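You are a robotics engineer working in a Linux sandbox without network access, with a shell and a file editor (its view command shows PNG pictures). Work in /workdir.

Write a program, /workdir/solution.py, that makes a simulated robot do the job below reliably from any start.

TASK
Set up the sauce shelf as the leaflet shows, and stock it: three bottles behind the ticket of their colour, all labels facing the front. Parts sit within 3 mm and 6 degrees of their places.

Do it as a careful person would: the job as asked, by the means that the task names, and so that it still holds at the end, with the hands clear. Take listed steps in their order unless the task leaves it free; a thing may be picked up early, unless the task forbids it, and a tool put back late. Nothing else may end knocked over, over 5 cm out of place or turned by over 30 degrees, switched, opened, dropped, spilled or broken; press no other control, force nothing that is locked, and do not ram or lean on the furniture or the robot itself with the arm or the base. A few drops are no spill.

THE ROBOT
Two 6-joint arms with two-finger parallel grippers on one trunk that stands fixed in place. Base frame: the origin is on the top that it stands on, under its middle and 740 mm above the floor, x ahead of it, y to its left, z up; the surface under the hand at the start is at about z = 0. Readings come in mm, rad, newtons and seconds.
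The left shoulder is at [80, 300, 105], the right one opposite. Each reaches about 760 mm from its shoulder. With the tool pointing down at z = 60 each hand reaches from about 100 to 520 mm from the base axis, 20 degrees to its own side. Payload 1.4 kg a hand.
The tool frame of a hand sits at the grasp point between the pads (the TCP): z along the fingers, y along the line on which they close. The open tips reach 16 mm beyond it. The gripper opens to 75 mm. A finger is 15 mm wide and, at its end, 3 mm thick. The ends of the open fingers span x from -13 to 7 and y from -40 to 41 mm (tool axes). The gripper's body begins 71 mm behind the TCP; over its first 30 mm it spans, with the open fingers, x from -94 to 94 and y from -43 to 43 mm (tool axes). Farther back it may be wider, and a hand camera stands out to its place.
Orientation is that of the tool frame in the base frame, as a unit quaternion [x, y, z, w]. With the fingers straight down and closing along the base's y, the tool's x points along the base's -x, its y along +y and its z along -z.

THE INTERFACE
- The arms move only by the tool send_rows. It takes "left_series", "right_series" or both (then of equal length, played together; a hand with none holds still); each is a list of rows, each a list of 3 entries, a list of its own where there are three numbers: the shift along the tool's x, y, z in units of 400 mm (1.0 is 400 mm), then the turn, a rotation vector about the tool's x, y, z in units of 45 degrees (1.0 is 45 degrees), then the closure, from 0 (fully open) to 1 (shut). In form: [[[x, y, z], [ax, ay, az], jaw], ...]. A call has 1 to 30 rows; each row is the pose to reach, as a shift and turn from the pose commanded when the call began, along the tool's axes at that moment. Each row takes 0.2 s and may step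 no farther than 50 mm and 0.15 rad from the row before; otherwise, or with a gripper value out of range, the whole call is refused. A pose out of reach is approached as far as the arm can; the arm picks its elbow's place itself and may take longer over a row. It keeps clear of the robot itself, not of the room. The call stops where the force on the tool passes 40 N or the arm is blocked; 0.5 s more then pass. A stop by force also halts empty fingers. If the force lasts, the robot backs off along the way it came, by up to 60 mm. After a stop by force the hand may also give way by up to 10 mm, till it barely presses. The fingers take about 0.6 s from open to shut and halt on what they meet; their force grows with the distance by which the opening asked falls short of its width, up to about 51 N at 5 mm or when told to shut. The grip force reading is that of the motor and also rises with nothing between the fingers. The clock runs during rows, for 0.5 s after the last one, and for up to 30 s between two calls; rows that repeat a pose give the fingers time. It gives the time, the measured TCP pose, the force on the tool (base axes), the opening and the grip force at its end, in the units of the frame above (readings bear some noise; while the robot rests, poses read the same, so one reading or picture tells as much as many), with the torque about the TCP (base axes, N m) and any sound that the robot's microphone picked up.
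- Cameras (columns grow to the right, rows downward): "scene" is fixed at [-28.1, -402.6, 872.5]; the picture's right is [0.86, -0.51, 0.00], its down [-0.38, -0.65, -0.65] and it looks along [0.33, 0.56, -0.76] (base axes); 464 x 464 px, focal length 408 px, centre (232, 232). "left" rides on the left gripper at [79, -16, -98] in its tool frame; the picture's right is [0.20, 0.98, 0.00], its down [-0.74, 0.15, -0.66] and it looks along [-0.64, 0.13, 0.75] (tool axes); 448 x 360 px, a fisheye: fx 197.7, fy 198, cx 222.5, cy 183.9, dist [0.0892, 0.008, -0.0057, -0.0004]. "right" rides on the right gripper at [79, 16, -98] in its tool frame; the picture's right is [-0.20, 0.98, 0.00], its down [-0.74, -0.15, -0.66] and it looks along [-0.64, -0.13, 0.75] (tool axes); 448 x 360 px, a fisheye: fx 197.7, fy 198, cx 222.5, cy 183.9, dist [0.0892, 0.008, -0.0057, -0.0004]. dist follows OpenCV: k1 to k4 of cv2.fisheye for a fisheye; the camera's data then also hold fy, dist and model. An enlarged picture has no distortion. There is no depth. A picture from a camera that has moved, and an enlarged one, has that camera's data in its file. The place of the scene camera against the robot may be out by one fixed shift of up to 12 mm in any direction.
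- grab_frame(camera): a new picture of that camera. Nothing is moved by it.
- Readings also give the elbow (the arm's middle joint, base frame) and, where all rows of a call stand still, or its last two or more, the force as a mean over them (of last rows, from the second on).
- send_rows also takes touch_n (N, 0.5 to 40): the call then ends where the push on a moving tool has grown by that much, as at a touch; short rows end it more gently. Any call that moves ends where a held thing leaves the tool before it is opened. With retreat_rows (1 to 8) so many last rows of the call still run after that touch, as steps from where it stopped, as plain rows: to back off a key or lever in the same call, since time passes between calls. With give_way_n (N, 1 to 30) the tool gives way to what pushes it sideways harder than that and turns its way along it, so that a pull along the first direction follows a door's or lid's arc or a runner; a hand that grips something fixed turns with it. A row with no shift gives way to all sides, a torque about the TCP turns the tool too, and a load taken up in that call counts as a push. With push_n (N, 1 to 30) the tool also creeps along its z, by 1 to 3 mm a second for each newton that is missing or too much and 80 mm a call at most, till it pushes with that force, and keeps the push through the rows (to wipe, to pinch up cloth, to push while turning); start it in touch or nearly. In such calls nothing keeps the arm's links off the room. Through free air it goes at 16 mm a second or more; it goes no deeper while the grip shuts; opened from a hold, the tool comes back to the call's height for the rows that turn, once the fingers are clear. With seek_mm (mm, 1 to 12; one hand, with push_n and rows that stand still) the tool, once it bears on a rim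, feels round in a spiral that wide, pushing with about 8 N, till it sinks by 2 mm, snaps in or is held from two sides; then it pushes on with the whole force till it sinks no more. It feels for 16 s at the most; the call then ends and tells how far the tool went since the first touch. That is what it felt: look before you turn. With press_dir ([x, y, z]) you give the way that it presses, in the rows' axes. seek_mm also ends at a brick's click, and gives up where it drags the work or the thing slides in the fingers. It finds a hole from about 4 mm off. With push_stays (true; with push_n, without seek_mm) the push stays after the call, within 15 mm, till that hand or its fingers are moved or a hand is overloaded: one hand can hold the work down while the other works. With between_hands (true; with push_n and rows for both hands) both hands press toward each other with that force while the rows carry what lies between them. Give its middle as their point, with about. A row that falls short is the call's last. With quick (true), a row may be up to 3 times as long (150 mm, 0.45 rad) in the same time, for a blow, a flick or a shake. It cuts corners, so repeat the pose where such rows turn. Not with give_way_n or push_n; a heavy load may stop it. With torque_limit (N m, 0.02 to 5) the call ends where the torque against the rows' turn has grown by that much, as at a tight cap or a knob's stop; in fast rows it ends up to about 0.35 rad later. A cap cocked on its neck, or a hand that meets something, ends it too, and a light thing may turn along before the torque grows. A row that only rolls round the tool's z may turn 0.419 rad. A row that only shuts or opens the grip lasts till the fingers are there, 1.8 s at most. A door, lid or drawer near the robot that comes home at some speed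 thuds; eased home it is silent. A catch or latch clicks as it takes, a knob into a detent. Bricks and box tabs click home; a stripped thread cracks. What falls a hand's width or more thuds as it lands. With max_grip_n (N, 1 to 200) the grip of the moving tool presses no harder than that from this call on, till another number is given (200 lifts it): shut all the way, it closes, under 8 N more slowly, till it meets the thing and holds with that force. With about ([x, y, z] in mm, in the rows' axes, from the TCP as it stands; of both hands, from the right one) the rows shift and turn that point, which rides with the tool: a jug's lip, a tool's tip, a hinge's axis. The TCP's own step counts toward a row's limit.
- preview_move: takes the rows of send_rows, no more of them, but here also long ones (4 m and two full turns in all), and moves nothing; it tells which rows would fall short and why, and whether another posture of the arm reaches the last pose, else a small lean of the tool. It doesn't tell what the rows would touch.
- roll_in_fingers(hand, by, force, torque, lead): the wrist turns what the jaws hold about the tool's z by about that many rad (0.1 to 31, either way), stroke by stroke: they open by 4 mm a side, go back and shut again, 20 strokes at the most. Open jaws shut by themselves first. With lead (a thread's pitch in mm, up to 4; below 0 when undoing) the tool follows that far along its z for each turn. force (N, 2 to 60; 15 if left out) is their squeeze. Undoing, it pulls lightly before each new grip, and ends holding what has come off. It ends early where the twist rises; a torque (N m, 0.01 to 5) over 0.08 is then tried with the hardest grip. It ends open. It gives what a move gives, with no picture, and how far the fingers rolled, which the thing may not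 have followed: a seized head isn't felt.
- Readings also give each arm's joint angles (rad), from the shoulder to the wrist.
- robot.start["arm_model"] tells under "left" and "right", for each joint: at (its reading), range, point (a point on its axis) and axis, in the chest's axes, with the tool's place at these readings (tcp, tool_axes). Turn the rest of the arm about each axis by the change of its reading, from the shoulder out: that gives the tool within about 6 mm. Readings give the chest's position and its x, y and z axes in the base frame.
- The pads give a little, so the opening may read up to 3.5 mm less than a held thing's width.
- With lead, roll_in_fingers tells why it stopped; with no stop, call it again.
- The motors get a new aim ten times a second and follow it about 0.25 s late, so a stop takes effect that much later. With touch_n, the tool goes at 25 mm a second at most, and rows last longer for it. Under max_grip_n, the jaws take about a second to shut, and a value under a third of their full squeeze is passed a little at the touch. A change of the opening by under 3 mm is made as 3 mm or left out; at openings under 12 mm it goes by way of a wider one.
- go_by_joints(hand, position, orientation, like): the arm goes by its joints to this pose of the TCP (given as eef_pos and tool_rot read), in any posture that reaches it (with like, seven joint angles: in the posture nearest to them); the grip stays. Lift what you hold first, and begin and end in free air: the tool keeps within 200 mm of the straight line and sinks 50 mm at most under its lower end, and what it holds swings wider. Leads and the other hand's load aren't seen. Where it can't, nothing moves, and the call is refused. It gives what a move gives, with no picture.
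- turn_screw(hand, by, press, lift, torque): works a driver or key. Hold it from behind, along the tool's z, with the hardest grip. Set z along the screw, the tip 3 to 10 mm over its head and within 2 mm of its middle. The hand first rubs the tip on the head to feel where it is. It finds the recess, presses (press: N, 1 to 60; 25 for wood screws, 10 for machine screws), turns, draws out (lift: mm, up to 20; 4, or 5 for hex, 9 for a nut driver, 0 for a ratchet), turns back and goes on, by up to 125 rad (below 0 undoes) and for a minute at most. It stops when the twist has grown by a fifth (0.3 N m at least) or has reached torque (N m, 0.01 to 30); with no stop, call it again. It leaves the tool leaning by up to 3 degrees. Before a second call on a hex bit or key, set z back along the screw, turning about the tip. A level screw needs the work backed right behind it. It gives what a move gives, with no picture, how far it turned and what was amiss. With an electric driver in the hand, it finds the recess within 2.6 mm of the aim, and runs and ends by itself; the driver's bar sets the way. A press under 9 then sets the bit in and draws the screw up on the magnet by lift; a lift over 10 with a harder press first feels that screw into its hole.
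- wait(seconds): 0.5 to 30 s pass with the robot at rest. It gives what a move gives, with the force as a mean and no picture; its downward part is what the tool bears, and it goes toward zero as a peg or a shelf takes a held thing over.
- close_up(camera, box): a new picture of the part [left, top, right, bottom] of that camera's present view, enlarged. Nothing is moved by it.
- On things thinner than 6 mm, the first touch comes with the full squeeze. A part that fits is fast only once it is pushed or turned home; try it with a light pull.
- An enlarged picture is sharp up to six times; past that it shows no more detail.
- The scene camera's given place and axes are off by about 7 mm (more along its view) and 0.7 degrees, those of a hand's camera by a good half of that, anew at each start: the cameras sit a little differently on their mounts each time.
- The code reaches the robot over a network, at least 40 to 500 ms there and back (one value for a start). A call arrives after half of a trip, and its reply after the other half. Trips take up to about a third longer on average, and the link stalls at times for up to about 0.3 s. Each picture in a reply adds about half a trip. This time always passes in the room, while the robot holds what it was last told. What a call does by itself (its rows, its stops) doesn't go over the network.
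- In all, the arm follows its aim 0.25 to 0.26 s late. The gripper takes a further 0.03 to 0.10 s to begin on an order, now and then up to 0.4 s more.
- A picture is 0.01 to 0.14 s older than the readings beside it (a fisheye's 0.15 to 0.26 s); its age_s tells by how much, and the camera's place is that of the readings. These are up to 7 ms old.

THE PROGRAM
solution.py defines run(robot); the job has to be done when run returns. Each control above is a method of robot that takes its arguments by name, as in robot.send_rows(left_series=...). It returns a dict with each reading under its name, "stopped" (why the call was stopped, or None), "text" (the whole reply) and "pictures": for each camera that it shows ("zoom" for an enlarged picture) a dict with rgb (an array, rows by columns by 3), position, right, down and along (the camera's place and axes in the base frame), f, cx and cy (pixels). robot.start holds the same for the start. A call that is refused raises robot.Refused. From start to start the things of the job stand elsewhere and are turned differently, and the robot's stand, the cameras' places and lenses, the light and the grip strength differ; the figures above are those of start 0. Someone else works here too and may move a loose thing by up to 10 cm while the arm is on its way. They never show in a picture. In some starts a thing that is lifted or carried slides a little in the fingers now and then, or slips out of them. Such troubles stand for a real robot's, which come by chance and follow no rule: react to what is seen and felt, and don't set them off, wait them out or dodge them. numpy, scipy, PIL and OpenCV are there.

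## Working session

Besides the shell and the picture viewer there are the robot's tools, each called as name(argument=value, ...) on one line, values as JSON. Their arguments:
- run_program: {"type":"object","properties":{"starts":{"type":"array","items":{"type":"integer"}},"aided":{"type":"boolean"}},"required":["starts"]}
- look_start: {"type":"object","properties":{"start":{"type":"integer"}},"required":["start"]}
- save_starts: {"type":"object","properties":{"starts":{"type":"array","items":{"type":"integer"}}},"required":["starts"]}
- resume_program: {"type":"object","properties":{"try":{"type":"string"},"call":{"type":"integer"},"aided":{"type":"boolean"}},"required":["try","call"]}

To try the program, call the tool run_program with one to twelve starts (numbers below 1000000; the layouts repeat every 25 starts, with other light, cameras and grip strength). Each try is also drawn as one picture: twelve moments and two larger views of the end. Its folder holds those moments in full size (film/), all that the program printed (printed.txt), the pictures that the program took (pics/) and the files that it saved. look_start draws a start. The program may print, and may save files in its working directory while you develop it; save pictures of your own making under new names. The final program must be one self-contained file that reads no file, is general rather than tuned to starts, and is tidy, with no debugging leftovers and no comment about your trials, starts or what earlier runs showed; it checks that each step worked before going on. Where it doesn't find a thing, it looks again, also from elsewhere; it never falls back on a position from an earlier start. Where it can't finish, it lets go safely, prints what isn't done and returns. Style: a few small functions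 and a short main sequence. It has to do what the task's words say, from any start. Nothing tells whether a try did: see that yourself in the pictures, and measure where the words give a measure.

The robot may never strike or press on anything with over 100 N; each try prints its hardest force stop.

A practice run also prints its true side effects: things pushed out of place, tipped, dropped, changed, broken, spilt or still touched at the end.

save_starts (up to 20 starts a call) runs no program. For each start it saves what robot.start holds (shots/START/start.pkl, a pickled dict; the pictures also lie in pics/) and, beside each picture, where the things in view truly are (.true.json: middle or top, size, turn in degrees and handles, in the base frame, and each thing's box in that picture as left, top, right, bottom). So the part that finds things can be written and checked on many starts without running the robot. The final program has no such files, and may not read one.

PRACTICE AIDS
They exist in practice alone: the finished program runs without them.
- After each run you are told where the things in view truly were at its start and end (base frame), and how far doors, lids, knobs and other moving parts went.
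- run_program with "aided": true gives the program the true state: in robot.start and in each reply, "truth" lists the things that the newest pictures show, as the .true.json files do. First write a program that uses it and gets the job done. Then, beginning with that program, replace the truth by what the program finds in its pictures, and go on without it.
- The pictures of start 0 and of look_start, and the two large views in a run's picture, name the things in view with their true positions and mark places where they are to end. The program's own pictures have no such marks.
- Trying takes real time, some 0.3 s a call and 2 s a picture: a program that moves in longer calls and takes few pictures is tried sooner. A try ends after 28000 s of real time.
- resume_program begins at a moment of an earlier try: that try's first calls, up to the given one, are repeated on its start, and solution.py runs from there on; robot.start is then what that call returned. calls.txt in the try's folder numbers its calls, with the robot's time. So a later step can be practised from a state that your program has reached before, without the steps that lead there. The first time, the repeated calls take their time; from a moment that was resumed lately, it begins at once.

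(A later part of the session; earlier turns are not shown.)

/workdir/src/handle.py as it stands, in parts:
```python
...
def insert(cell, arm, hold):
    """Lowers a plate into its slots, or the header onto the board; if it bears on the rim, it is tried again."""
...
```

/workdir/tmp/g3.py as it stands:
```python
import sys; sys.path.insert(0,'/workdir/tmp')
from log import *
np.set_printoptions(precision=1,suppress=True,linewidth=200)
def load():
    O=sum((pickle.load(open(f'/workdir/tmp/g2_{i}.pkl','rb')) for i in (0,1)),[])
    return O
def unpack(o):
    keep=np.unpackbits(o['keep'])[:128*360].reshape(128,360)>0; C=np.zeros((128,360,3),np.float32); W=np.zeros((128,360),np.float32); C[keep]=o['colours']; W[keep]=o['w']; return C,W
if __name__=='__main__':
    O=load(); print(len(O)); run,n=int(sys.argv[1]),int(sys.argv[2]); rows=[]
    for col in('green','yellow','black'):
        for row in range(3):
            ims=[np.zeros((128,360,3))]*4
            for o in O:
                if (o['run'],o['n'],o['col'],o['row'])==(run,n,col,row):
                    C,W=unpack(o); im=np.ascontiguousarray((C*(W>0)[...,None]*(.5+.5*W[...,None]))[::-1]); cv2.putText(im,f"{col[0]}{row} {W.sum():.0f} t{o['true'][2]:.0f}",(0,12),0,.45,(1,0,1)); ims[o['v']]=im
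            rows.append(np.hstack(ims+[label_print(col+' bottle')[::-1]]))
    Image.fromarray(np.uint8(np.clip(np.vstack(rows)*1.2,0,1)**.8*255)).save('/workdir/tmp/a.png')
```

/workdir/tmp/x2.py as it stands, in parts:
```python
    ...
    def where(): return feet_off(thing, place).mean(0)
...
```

```bash
cd /workdir; cat tmp/g6.py; echo ------; cat tmp/g5.py | head -60; (timeout 500 python tmp/g1.py '031*' ; python tmp/g7.py) 2>&1 | tail -40
```

```text
import sys; sys.path.insert(0,'/workdir/tmp')
from g5 import *
import collections,warnings; warnings.simplefilter('ignore')
B=collections.defaultdict(list)
for o in O: B[o['run'],o['n'],o['col'],o['row']].append(o)
k=np.arange(-20,21)
def combine(L,p,wmin):
    return sum((o['W']/1000*np.maximum(o['S'].max(0)[k],0)**p for o in L if 'S' in o and o['W']>wmin),np.zeros(len(k)))
for p,wmin in((2,500),(2,2000),(3,2000),(2,3500)):
    print('p',p,wmin)
    for front in(1,0):
        X=[]
        for key,L in B.items():
            if L[0]['front']!=front: continue
            c=combine(L,p,wmin); j=c.argmax(); side=max(c[max(j-6,0)],c[min(j+6,40)],c[abs(np.arange(41)-j)>6].max())
            X.append((k[j]-L[0]['true'][2],c[j]-side,L[0]['bel'][2]-L[0]['true'][2],key[2]=='black'))
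        X=np.array(X); o=[]
        for t in(0.02,.05,.1,.2,.4):
            m=X[:,1]>t; e=abs(X[m,0]); e=e[~np.isnan(e)]; o.append(f"t{t}: {m.mean():.2f}/{m[X[:,3]>0].mean():.2f} {np.percentile(e,(50,90,100)) if len(e) else ''}")
        print('  front',front,len(X),*o,'old',np.nanpercentile(abs(X[:,2]),(50,90,100)))
for run in sorted({k_[0] for k_ in B}):
    r=collections.defaultdict(list)
    for key,L in B.items():
        if key[0]==run and L[0]['front']:
            c=combine(L,2,2000); j=c.argmax(); r[key[2][0]+str(key[3])].append(c[j]-c[abs(np.arange(41)-j)>=6].max()>.05)
    eyes={o['v']:(o['cam'][0],(o['eye']+(0,59.5,0)).round(-1).astype(int).tolist()) for o in O if o['run']==run and o['n']==1 and o['col']=='yellow'}
    print(run,{a:f"{sum(b)}/{len(b)}" for a,b in r.items() if sum(b)<len(b)},eyes)
------
import pickle,numpy as np
np.set_printoptions(precision=1,suppress=True,linewidth=200)
O=sum((pickle.load(open(f'/workdir/tmp/g4_{i}.pkl','rb')) for i in (0,1)),[])
for o in O:
    o['front']=o['row']==o['nb']//3-1
    if 'S' in o:
        s=o['S'].max(0); k=np.arange(-25,26); j=k[s[k].argmax()]; o['yaw'],o['score']=j,s[j]; o['lead']=s[j]-np.roll(s,-j)[20:-20].max(); o['sharp']=s[j]-max(s[j-5],s[j+5])
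if __name__=='__main__':
  for front in(1,0):
    print('front',front)
    for v in range(4):
        A=[o for o in O if o['front']==front and o['v']==v]; B=[o for o in A if 'S' in o and not np.isnan(o['true'][2])]
        if not B: continue
        X=np.array([(o['W'],o['score'],o['lead'],o['yaw']-o['true'][2],o['sharp']) for o in B]); read=(X[:,0]>4500)&(X[:,1]>.58)&(X[:,2]>.06)
        print(' view',v,len(A),'W',np.percentile([o['W'] for o in A],(10,50,90)),'score',np.percentile(X[:,1],(10,50,90)).round(2).tolist(),'read',read.mean().round(2),'err',X[read,3].mean().round(1),X[read,3].std().round(1),'| unread err mad',np.median(abs(X[~read,3])))
  B=[o for o in O if 'S' in o and not np.isnan(o['true'][2])]; X=np.array([(o['W'],o['score'],o['lead'],o['yaw']-o['true'][2],o['sharp']) for o in B])
  for name,i,edges in(('W',0,(500,1500,2500,3500,4500,6000,8000,20000)),('score',1,(0,.3,.4,.5,.58,.65,.7,.8,1)),('sharp',4,(-1,.005,.01,.02,.03,.04,.06,.1,1))):
    for a,b in zip(edges,edges[1:]):
        m=(X[:,i]>=a)&(X[:,i]<b); e=X[m,3]; print(name,a,m.sum(),'median',np.median(e).round(1),'|e|50/90',np.percentile(abs(e),(50,90)) if len(e) else '')
row 0 157 true-bel mean [0.07, 0.66, -0.46] sd [0.47, 0.55, 1.85] max [2.  2.3 4.4]
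row 1 114 true-bel mean [-0.04, 0.58, -1.2] sd [0.4, 0.42, 2.73] max [ 1.6  1.5 10.4]
row 2 56 true-bel mean [-0.04, 0.55, -0.86] sd [0.39, 0.48, 1.82] max [1.  2.5 7.5]
('after shift bel', 'front') 69 mean [-0.2  0.2  0.1] sd [1.1 0.9 1. ] d>2,3: 12 1 yaw>2.5,4.5: 3 0
('after shift bel', 'hidden') 25 mean [-0.2 -0.  -0.2] sd [1.7 2.  1.1] d>2,3: 10 5 yaw>2.5,4.5: 1 0
('after shift true', 'front') 47 mean [-0.5  0.8 -0.7] sd [1.  0.9 2.3] d>2,3: 8 2 yaw>2.5,4.5: 10 4
('after shift true', 'hidden') 14 mean [-0.5  0.8 -1.2] sd [1.7 1.3 3.2] d>2,3: 7 4 yaw>2.5,4.5: 4 1
('first bel', 0) 30 mean [-0.1 -0.8 -0.2] sd [1.4 1.5 1. ] d>2,3: 9 4 yaw>2.5,4.5: 1 0
('first bel', 1) 30 mean [-0.5  0.3  0.1] sd [1.7 1.8 1.2] d>2,3: 16 10 yaw>2.5,4.5: 2 0
('first bel', 2) 30 mean [-1.   1.4  0.2] sd [1.8 2.  1.4] d>2,3: 15 11 yaw>2.5,4.5: 2 1
('first true', 0) 21 mean [ 0.   0.1 -0.3] sd [1.4 1.3 1.7] d>2,3: 4 1 yaw>2.5,4.5: 2 0
('first true', 1) 20 mean [-0.4  1.1 -0.4] sd [1.6 1.8 2.2] d>2,3: 11 8 yaw>2.5,4.5: 4 1
('first true', 2) 20 mean [-1.1  2.3 -0.6] sd [1.6 2.3 1.7] d>2,3: 13 8 yaw>2.5,4.5: 2 1
('last true', 0) 20 mean [-0.   1.1 -0.4] sd [1.2 1.  1.9] d>2,3: 6 1 yaw>2.5,4.5: 3 0
('last true', 1) 20 mean [-0.   1.3 -1.2] sd [0.7 0.9 3.2] d>2,3: 5 1 yaw>2.5,4.5: 6 2
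('last true', 2) 20 mean [-0.5  0.5 -0.9] sd [0.6 0.7 1.5] d>2,3: 2 0 yaw>2.5,4.5: 2 1
('new row moves', 1) 40 mean [-0.2  1.  -0.3] sd [1.1 1.3 1.8] d>2,3: 11 6 yaw>2.5,4.5: 4 1
('new row moves', 2) 20 mean [-0.1  0.1 -0.1] sd [0.2 0.3 0.7] d>2,3: 0 0 yaw>2.5,4.5: 1 0
('new row moves bel', 1) 60 mean [-0.2  1.1 -0. ] sd [1.  1.3 0.2] d>2,3: 14 6 yaw>2.5,4.5: 0 0
('new row moves bel', 2) 30 mean [-0.2  0.2 -0. ] sd [0.6 0.6 0.1] d>2,3: 1 0 yaw>2.5,4.5: 0 0
('others shifted', 0) 145 mean [0. 0. 0.] sd [0.  0.1 0. ] d>2,3: 0 0 yaw>2.5,4.5: 0 0
('shift error', 'front') 46 mean [-0.4  0.   0.1] sd [1.  0.9 0.5] d>2,3: 7 1 yaw>2.5,4.5: 0 0
('shift error', 'hidden') 14 mean [-0.5  0.3  0.1] sd [1.7 1.2 0.5] d>2,3: 7 2 yaw>2.5,4.5: 0 0
200 g [ 0.9  1.9 -1.7] [ 0.4  2.2 -1.1] | 200 y [-1.8 -0.6 -0.6] [-2.3 -0.7 -0.1] | 200 b [0.8 0.3 0. ] [nan nan nan]
202 g [-0.9  0.5 -0.3] [-0.6  1.1  0.2] | 202 y [-0.8 -0.7 -0.9] [-0.6 -0.9 -0.8] | 202 b [-0.4 -1.3  0.2] [nan nan nan]
203 g [-0.8  0.4  0.1] [-1.7  1.4 -0.8] | 203 y [ 0.2 -0.6  0.9] [ 0.4 -0.1 -0.8] | 203 b [-0.6  1.2  0.4] [nan nan nan]
205 g [-1.8  3.7 -0.1] [-2.1  4.9 -1.9] | 205 y [-2.   4.9 -0.2] [-2.   5.7 -0.9] | 205 b [-0.7  3.2 -0.1] [nan nan nan]
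208 g [-0.1 -0.  -1.7] [-0.7  1.2 -2. ] | 208 y [-1.   1.7 -0.8] [-0.9  2.3 -1. ] | 208 b [-3.3  0.2  0.2] [nan nan nan]
209 g [-0.5  1.2  0.1] [-0.1  1.9 -0. ] | 209 y [-1.7  1.  -1.1] [-1.   1.2 -1. ] | 209 b [ 0.2 -1.9  2.3] [nan nan nan]
213 g [4.4 4.3 5.7] [4.1 4.9 6.2] | 213 y [-3.7  4.8  0.7] [-3.   7.3 -2.8] | 213 b [ 0.  -0.2  0.4] [nan nan nan]
217 g [-2.3  1.7 -1.4] [-1.7  2.2 -0.7] | 217 y [-1.5  4.6  0.7] [-0.8  5.5 -0.7] | 217 b [ 2.9  2.8 -1. ] [nan nan nan]
222 g [-2.2  1.1 -0.1] [-3.   1.3 -1.4] | 222 y [-3.1  2.4  1.1] [-3.5  2.2 -0.4] | 222 b [-5.2  3.3  2.7] [nan nan nan]
223 g [-0.1 -2.1 -0.4] [-0.4 -1.4 -1. ] | 223 y [-2.6  3.7 -0.2] [-2.4  4.5 -1. ] | 223 b [-1.2 -0.4  0.7] [nan nan nan]
```

```bash
cd /workdir; python tmp/g1.py '031_start223' v | cut -c1-420 | sed -e 's/ y1.*//' | head -40; grep -n "SHIFT\|EASY\|swoop\|SITS\|HELD" runs/031_start223/say.txt | sed -n '/SHIFT g0/,+8p' | cut -c1-220 | head -70; sed -n '/^class Room/,/def __call__/p' src/room.py
```

```text
223 456 g0 [2.2 -0.9 -3.5]/[1.7 -0.2 -2. ] y0 [0.4 -1.9 -0.3]/[0.8 -0.2 -1. ] b0 [-1.8 -2.3 0.1]
      shift b0 [-1.8 -2.3  0.1]
      shift y0 [ 0.4 -1.9 -0.3]
      shift g0 [ 2.2 -0.9 -3.5]
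223 517 g0 [-1.1 0.1 0.5]/[-1.6 1.2 1.9] y0 [0.8 -1.4 -0.5]/[0.9 -0.2 -1.1] b0 [-0.4 0.3 1.1]/[-0.1 0.8 -1.1]
223 613 g1 [-1. 2.5 -1.6]/[-1.2 3.4 -1.1] g0 [-2.8 -0. 0.5]/[-2.6 1. -1.1] y0 [-1.1 -0.7 -0.5]/[-0.5 1.6 -4.1]
      shift b1 [ 1.4  3.4 -0.6]
      shift
      shift g1 [-1.   2.5 -1.6]
      shift b0 [-2.9  0.7  1.1]
      shift g0 [-2.8 -0.   0.5]
223 697 g1 [1.1 0.5 0.4]/[1.3 0.9 -0. ] g0 [-2.9 1.3 0.4]/[-2.9 2. -1. ] y0 [-1.6 0.2 -0.5]/[-0.6 1.7 -4. ]
      shift g0 [-2.9  1.3  0.4]
223 727 g1 [1.6 0.6 1. ]/[1.3 0.9 -0. ] g0 [-2.8 -0.6 -0.1]/[-3.5 -0.1 -1. ] y0 [-0.3 0.5 -0.5]/[-0.6 1.7 -4. ]
      shift g0 [-2.8 -0.6 -0.1]
223 760 g1 [1.8 0.4 1. ]/[1.3 0.9 -0. ] g0 [-2.6 -0.8 -0.2]/[-3.5 -0.1 -0. ] y0 [-0.7 -0.5 -0.5]/[-0.6 1.7 -4. ]
223 875 g2 [-0.1 -2.1 -0.4]/[-0.4 -1.4 -1. ] g1 [0.9 1.6 -0.3]/[0.9 2.9 -0. ] g0 [-3.2 -0.8 -0.2]/[-3.5 -0.1 -0. ] y2 [-2.6 3.7 -0.2]/[-2.4 4.5 -1. ] y0 [-1.9 -0.2 -0.5]/[-0.6 1.7 -4. ]
      shift y2 [-2.6  3.7 -0.2]
      shift g2 [-0.1 -2.1 -0.4]
      shift b1 [-1.8  3.4  0.5]
      shift
223 937 g2 [0.6 -0.2 -3. ]/[0.2 0.7 -1. ] g1 [1.5 1.9 -0.3]/[0.9 2.9 -0. ] g0 [-3.1 -1. -0.2]/[-3.5 -0.1 -0. ] y2 [-0.7 0.6 -1.1]/[-0.6 0.7 -1. ] y0 [-1. 0.9 -0.5]/[-0.6 1.7 -4. ]
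row 0 17 true-bel mean [0.06, 1.16, -1.48] sd [0.57, 0.54, 1.76] max [1.3 2.3 3.5]
row 1 12 true-bel mean [0.01, 0.86, -0.39] sd [0.41, 0.39, 0.5] max [1.  1.5 1. ]
row 2 4 true-bel mean [-0.05, 0.64, 0.17] sd [0.24, 0.28, 1.09] max [0.3 0.9 2. ]
388:[485 852s c85] SHIFT g0 [ 2.2 -0.9 -3.5]
389:[485 852s c85] EASY ('l', (0.82), ([  0.,   0., 114.]), -10, 38, ([0., 9.]))
392:[490 859s c85] HELD gap 37.1 [ 2.   0.2  0.1  0.3  0.2 -0.2]
393:[491 862s c85] swoop [[0.7, -0.1, 4.2], [0.7, 0.1, 4.3]] [-1. -2.  2.  1. -1. -3.]
394:[492 864s c85] swoop [[-1.3, -0.6, 2.3], [-1.3, -0.9, 2.1]] [ 4. -1.  5. -7. -1. -0.]
395:[493 867s c85] swoop [[0.8, 0.0, 0.8], [0.8, -0.1, 1.1]] [ 5.  3. -1.  0. -3.  0.]
398:[497 870s c85] SITS green bottle [ 0.8 -0.   0.   0.   0.  -0.1]
430:[523 932s c96] HELD gap 37.1 [ 0.6  0.4  1.1 -0.4 -0.1 -0.2]
434:[536 953s c97] swoop [[-0.0, -4.6, 7.0], [-0.0, -4.4, 7.2]] [ 0.  6.  2. -6. -3. -5.]
569:[665 1171s c116] SHIFT g0 [-2.8 -0.   0.5]
570:[665 1171s c116] EASY ('r', (0.8), ([  0.,   0., 114.]), 60, 38, ([0., 9.]))
573:[675 1195s c116] HELD gap 37.1 [-6.  -1.2 -3.   0.  -0.5 -0. ]
574:[676 1198s c116] swoop [[0.7, -0.3, 6.6], [0.7, -0.4, 6.5]] [ 2.  7. -6.  4. -2.  1.]
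575:[677 1200s c117] swoop [[1.0, 0.7, 4.4], [1.0, 0.8, 4.4]] [ 4.  7.  4. -3. -4. -1.]
576:[678 1203s c117] swoop [[-0.9, 0.9, 2.3], [-0.9, 0.8, 2.2]] [  3.   3.  15. -10.  -4.   3.]
577:[679 1206s c117] swoop [[-0.0, 0.5, 1.2], [-0.0, 0.5, 1.4]] [ 2.  5.  7. -1. -1.  2.]
580:[683 1210s c117] SITS green bottle [-0.2  0.6  0.   0.   0.   0.1]
615:[697 1238s c122] SHIFT g0 [-2.9  1.3  0.4]
660:[727 1301s c128] SHIFT g0 [-2.8 -0.6 -0.1]
661:[727 1301s c128] EASY ('r', (0.82), ([  0.,   0., 114.]), 60, 38, ([0., 9.]))
664:[736 1324s c129] HELD gap 37.1 [ 0.4  0.4  0.3 -0.  -0.2 -0.3]
665:[737 1327s c129] swoop [[-0.4, 2.1, 9.5], [-0.4, 1.9, 9.5]] [-2.  2. 13. -5.  3.  4.]
666:[738 1329s c129] swoop [[0.9, -1.2, 1.2], [0.9, -1.0, 1.2]] [ 1.  6.  5. -2. -2.  0.]
667:[739 1332s c129] swoop [[0.9, 0.6, 1.7], [0.9, 0.5, 1.7]] [ 2.  4.  7. -1.  1.  1.]
668:[740 1335s c129] swoop [[-0.1, -0.2, 1.1], [-0.1, -0.4, 1.3]] [-0.  8. -2.  6.  6.  2.]
671:[744 1338s c129] SITS green bottle [-0.2 -0.4  0.   0.   0.  -0.1]
709:[767 1397s c140] HELD gap 37.1 [ 2.2  0.8 -0.   0.1  0.  -0.3]
class Room:
    """Tells how much room an arm has to spare in the cell as it is now."""

    def __init__(self, cell, arm, gap, load=None, skip=(), other_at=None):
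        self.arm, self.gap, self.load = arm, gap, load
        self.points = carry(load.in_hand, with_slide(outline(load.shape))) if load else np.zeros((0, 3))
        other = cell.other(arm)
        solids = [(t.T, t.shape.boxes) for t in cell.things if t not in skip and t is not arm.held]
        solids += [*cell.bounds.values(), arm_boxes(other, other.q if other_at is None else other_at)]
        self.axes = np.vstack([np.tile(T[:3, :3], (len(boxes), 1, 1)) for T, boxes in solids])
        self.middle = np.vstack([carry(T, boxes[:, :3]) for T, boxes in solids])
        self.size = np.vstack([boxes[:, 3:] for _, boxes in solids])
        self.reach = (abs(self.axes) @ self.size[:, :3, None])[..., 0] + FAR

    def __call__(self, Q):
```

```bash
cd /workdir; cat > tmp/g9.py <<'E'
import sys; sys.path.insert(0,'/workdir/tmp')
from g5 import *
import collections
B=collections.defaultdict(list)
for o in O: B[o['run'],o['n'],o['col'],o['row']].append(o)
k=np.arange(-180,180)
for w in (1.0,0.7,0.0):
  R=collections.defaultdict(list)
  for key,L in B.items():
    c=sum((o['W']/1000*np.maximum(o['S'].max(0)[k],0)**2 for o in L if 'S' in o and o['W']>2000),np.zeros(len(k)))*np.where(abs(k)<=25,1,w)
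    j=c.argmax(); lead=c[j]-np.roll(c,-j)[6:-5].max()
    if lead>.05: R[L[0]['front'],key[2]].append((k[j]-L[0]['true'][2],k[j]))
  for key in sorted(R):
    X=np.array(R[key]); e=X[:,0][~np.isnan(X[:,0])]; print(w,key,len(X),len(e),(e.mean().round(2),e.std().round(2),abs(e).max().round(1)) if len(e) else '',(abs(X[:,1])>12).sum(), X[:,1].mean().round(1))
E
python tmp/g9.py; cat src/belief.py | sed -n 55,95p; grep -n "def ramp" -A3 src/geo.py
```

```text
1.0 (False, 'black') 27 0  1 4.1
1.0 (False, 'green') 25 25 (np.float64(0.93), np.float64(10.82), np.float64(53.9)) 1 0.2
1.0 (False, 'yellow') 8 8 (np.float64(47.96), np.float64(76.54), np.float64(154.4)) 4 47.5
1.0 (True, 'black') 63 3 (np.float64(1.19), np.float64(0.61), np.float64(2.1)) 4 2.4
1.0 (True, 'green') 61 61 (np.float64(0.54), np.float64(4.97), np.float64(38.9)) 1 0.4
1.0 (True, 'yellow') 53 53 (np.float64(11.04), np.float64(35.87), np.float64(157.4)) 8 10.8
0.7 (False, 'black') 30 0  1 3.7
0.7 (False, 'green') 25 25 (np.float64(0.93), np.float64(10.82), np.float64(53.9)) 1 0.2
0.7 (False, 'yellow') 6 6 (np.float64(-8.83), np.float64(16.02), np.float64(44.6)) 1 -7.7
0.7 (True, 'black') 63 3 (np.float64(1.19), np.float64(0.61), np.float64(2.1)) 4 1.8
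0.7 (True, 'green') 61 61 (np.float64(0.28), np.float64(2.95), np.float64(22.9)) 1 0.1
0.7 (True, 'yellow') 52 52 (np.float64(4.86), np.float64(22.6), np.float64(157.4)) 6 4.8
0.0 (False, 'black') 29 0  0 -0.4
0.0 (False, 'green') 24 24 (np.float64(-1.28), np.float64(0.55), np.float64(2.3)) 0 -1.9
0.0 (False, 'yellow') 5 5 (np.float64(-1.67), np.float64(0.8), np.float64(3.0)) 0 0.0
0.0 (True, 'black') 64 3 (np.float64(1.19), np.float64(0.61), np.float64(2.1)) 4 1.8
0.0 (True, 'green') 61 61 (np.float64(0.28), np.float64(2.95), np.float64(22.9)) 1 0.1
0.0 (True, 'yellow') 52 52 (np.float64(2.32), np.float64(8.07), np.float64(25.7)) 6 2.3
class Frame:
    """A pose on a parent frame (None is the bench), with a correction kept in the belief."""

    def __init__(self, belief, parent, local, sigma, shape=None):
        self.belief, self.shape, self.part = belief, shape, belief.add(sigma)
        self.parent, self.local = parent, local
        self.labelled = self.checked = self.gauged = self.done = False
        self.relays = self.placings = self.shifts = self.setbacks = 0
        self.home = None

    def put(self, parent, local, sigma):
        self.parent, self.local = parent, local
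        self.belief.fade(self.part, 0.0, sigma)

    def doubt(self, sigma):
        self.belief.fade(self.part, 1.0, sigma)

    def move_onto(self, parent):
        """Lets it ride on another frame from now on."""
        change = np.eye(len(self.belief.x))
        local, change[self.part] = self.belief.between(parent, self)
        self.parent, self.local = parent, local
        self.belief.x[self.part], self.belief.P = 0, change @ self.belief.P @ change.T

    @property
    def on_parent(self):
        return self.local @ twist(self.belief.x[self.part])

    @property
    def T(self):
        return self.parent.T @ self.on_parent if self.parent else self.on_parent

    def screws(self):
        S = self.parent.screws() if self.parent else np.zeros((6, len(self.belief.x)))
        S[:, self.part] = adjoint(self.T)
        S[:3, self.part][:, :3] = (self.parent.T @ self.local if self.parent else self.local)[:3, :3]
        return S
71:def ramp(value, zero, one):
72-    return np.clip((value - zero) / (one - zero), 0, 1)
73-
74-
```

```bash
cd /workdir; cat > tmp/g9.py <<'E'
import sys; sys.path.insert(0,'/workdir/tmp')
from g5 import *
import collections
B=collections.defaultdict(list)
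for o in O: B[o['run'],o['n'],o['col'],o['row']].append(o)
k=np.arange(-20,21)
for w in (15,):
  R=collections.defaultdict(list)
  for key,L in B.items():
    c=sum((o['W']/1000*np.maximum(o['S'].max(0)[k],0)**2 for o in L if 'S' in o and o['W']>2000),np.zeros(len(k)))
    j=c.argmax(); lead=c[j]-c[abs(k-k[j])>=6].max()
    if lead>.05 and abs(k[j])<w: R[L[0]['front'],key[2]].append((k[j]-L[0]['true'][2],k[j]))
  for key in sorted(R):
    X=np.array(R[key]); e=X[:,0][~np.isnan(X[:,0])]; print(w,key,len(X),len(e),(e.mean().round(2),e.std().round(2),abs(e).max().round(1)) if len(e) else '',(abs(X[:,1])>12).sum(), X[:,1].mean().round(1))
E
python tmp/g9.py; cat tmp/g4.py | head -40
```

```text
15 (False, 'black') 29 0  0 -0.4
15 (False, 'green') 24 24 (np.float64(-1.28), np.float64(0.55), np.float64(2.3)) 0 -1.9
15 (False, 'yellow') 5 5 (np.float64(-1.67), np.float64(0.8), np.float64(3.0)) 0 0.0
15 (True, 'black') 60 3 (np.float64(1.19), np.float64(0.61), np.float64(2.1)) 0 0.2
15 (True, 'green') 60 60 (np.float64(-0.1), np.float64(0.47), np.float64(1.2)) 0 -0.2
15 (True, 'yellow') 48 48 (np.float64(-0.56), np.float64(0.59), np.float64(2.2)) 0 -0.4
import sys; sys.path.insert(0,'/workdir/tmp')
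from g3 import *
O=load(); out=[]
PR={c:relief(label_print(c+' bottle'),np.ones((128,360))) for c in LANES}
for o in O[int(sys.argv[1])::2]:
    C,W=unpack(o); d={k:v for k,v in o.items() if k not in('keep','colours','w')}; d['W']=W.sum()
    if W.sum()>500:
        seen=relief(C,W); S=[]
        for rise in range(-6,7):
            wanted=np.roll(PR[o['col']],rise,0); power=round_about(W,(wanted**2).sum(2)).sum(0)
            S.append(round_about(seen*W[...,None],wanted).sum((0,2))/np.sqrt(power+.002*W.sum()))
        d['S']=np.array(S)/np.sqrt((seen**2*W[...,None]).sum()+1e-6)
    out.append(d)
pickle.dump(out,open(f'/workdir/tmp/g4_{sys.argv[1]}.pkl','wb'))
```

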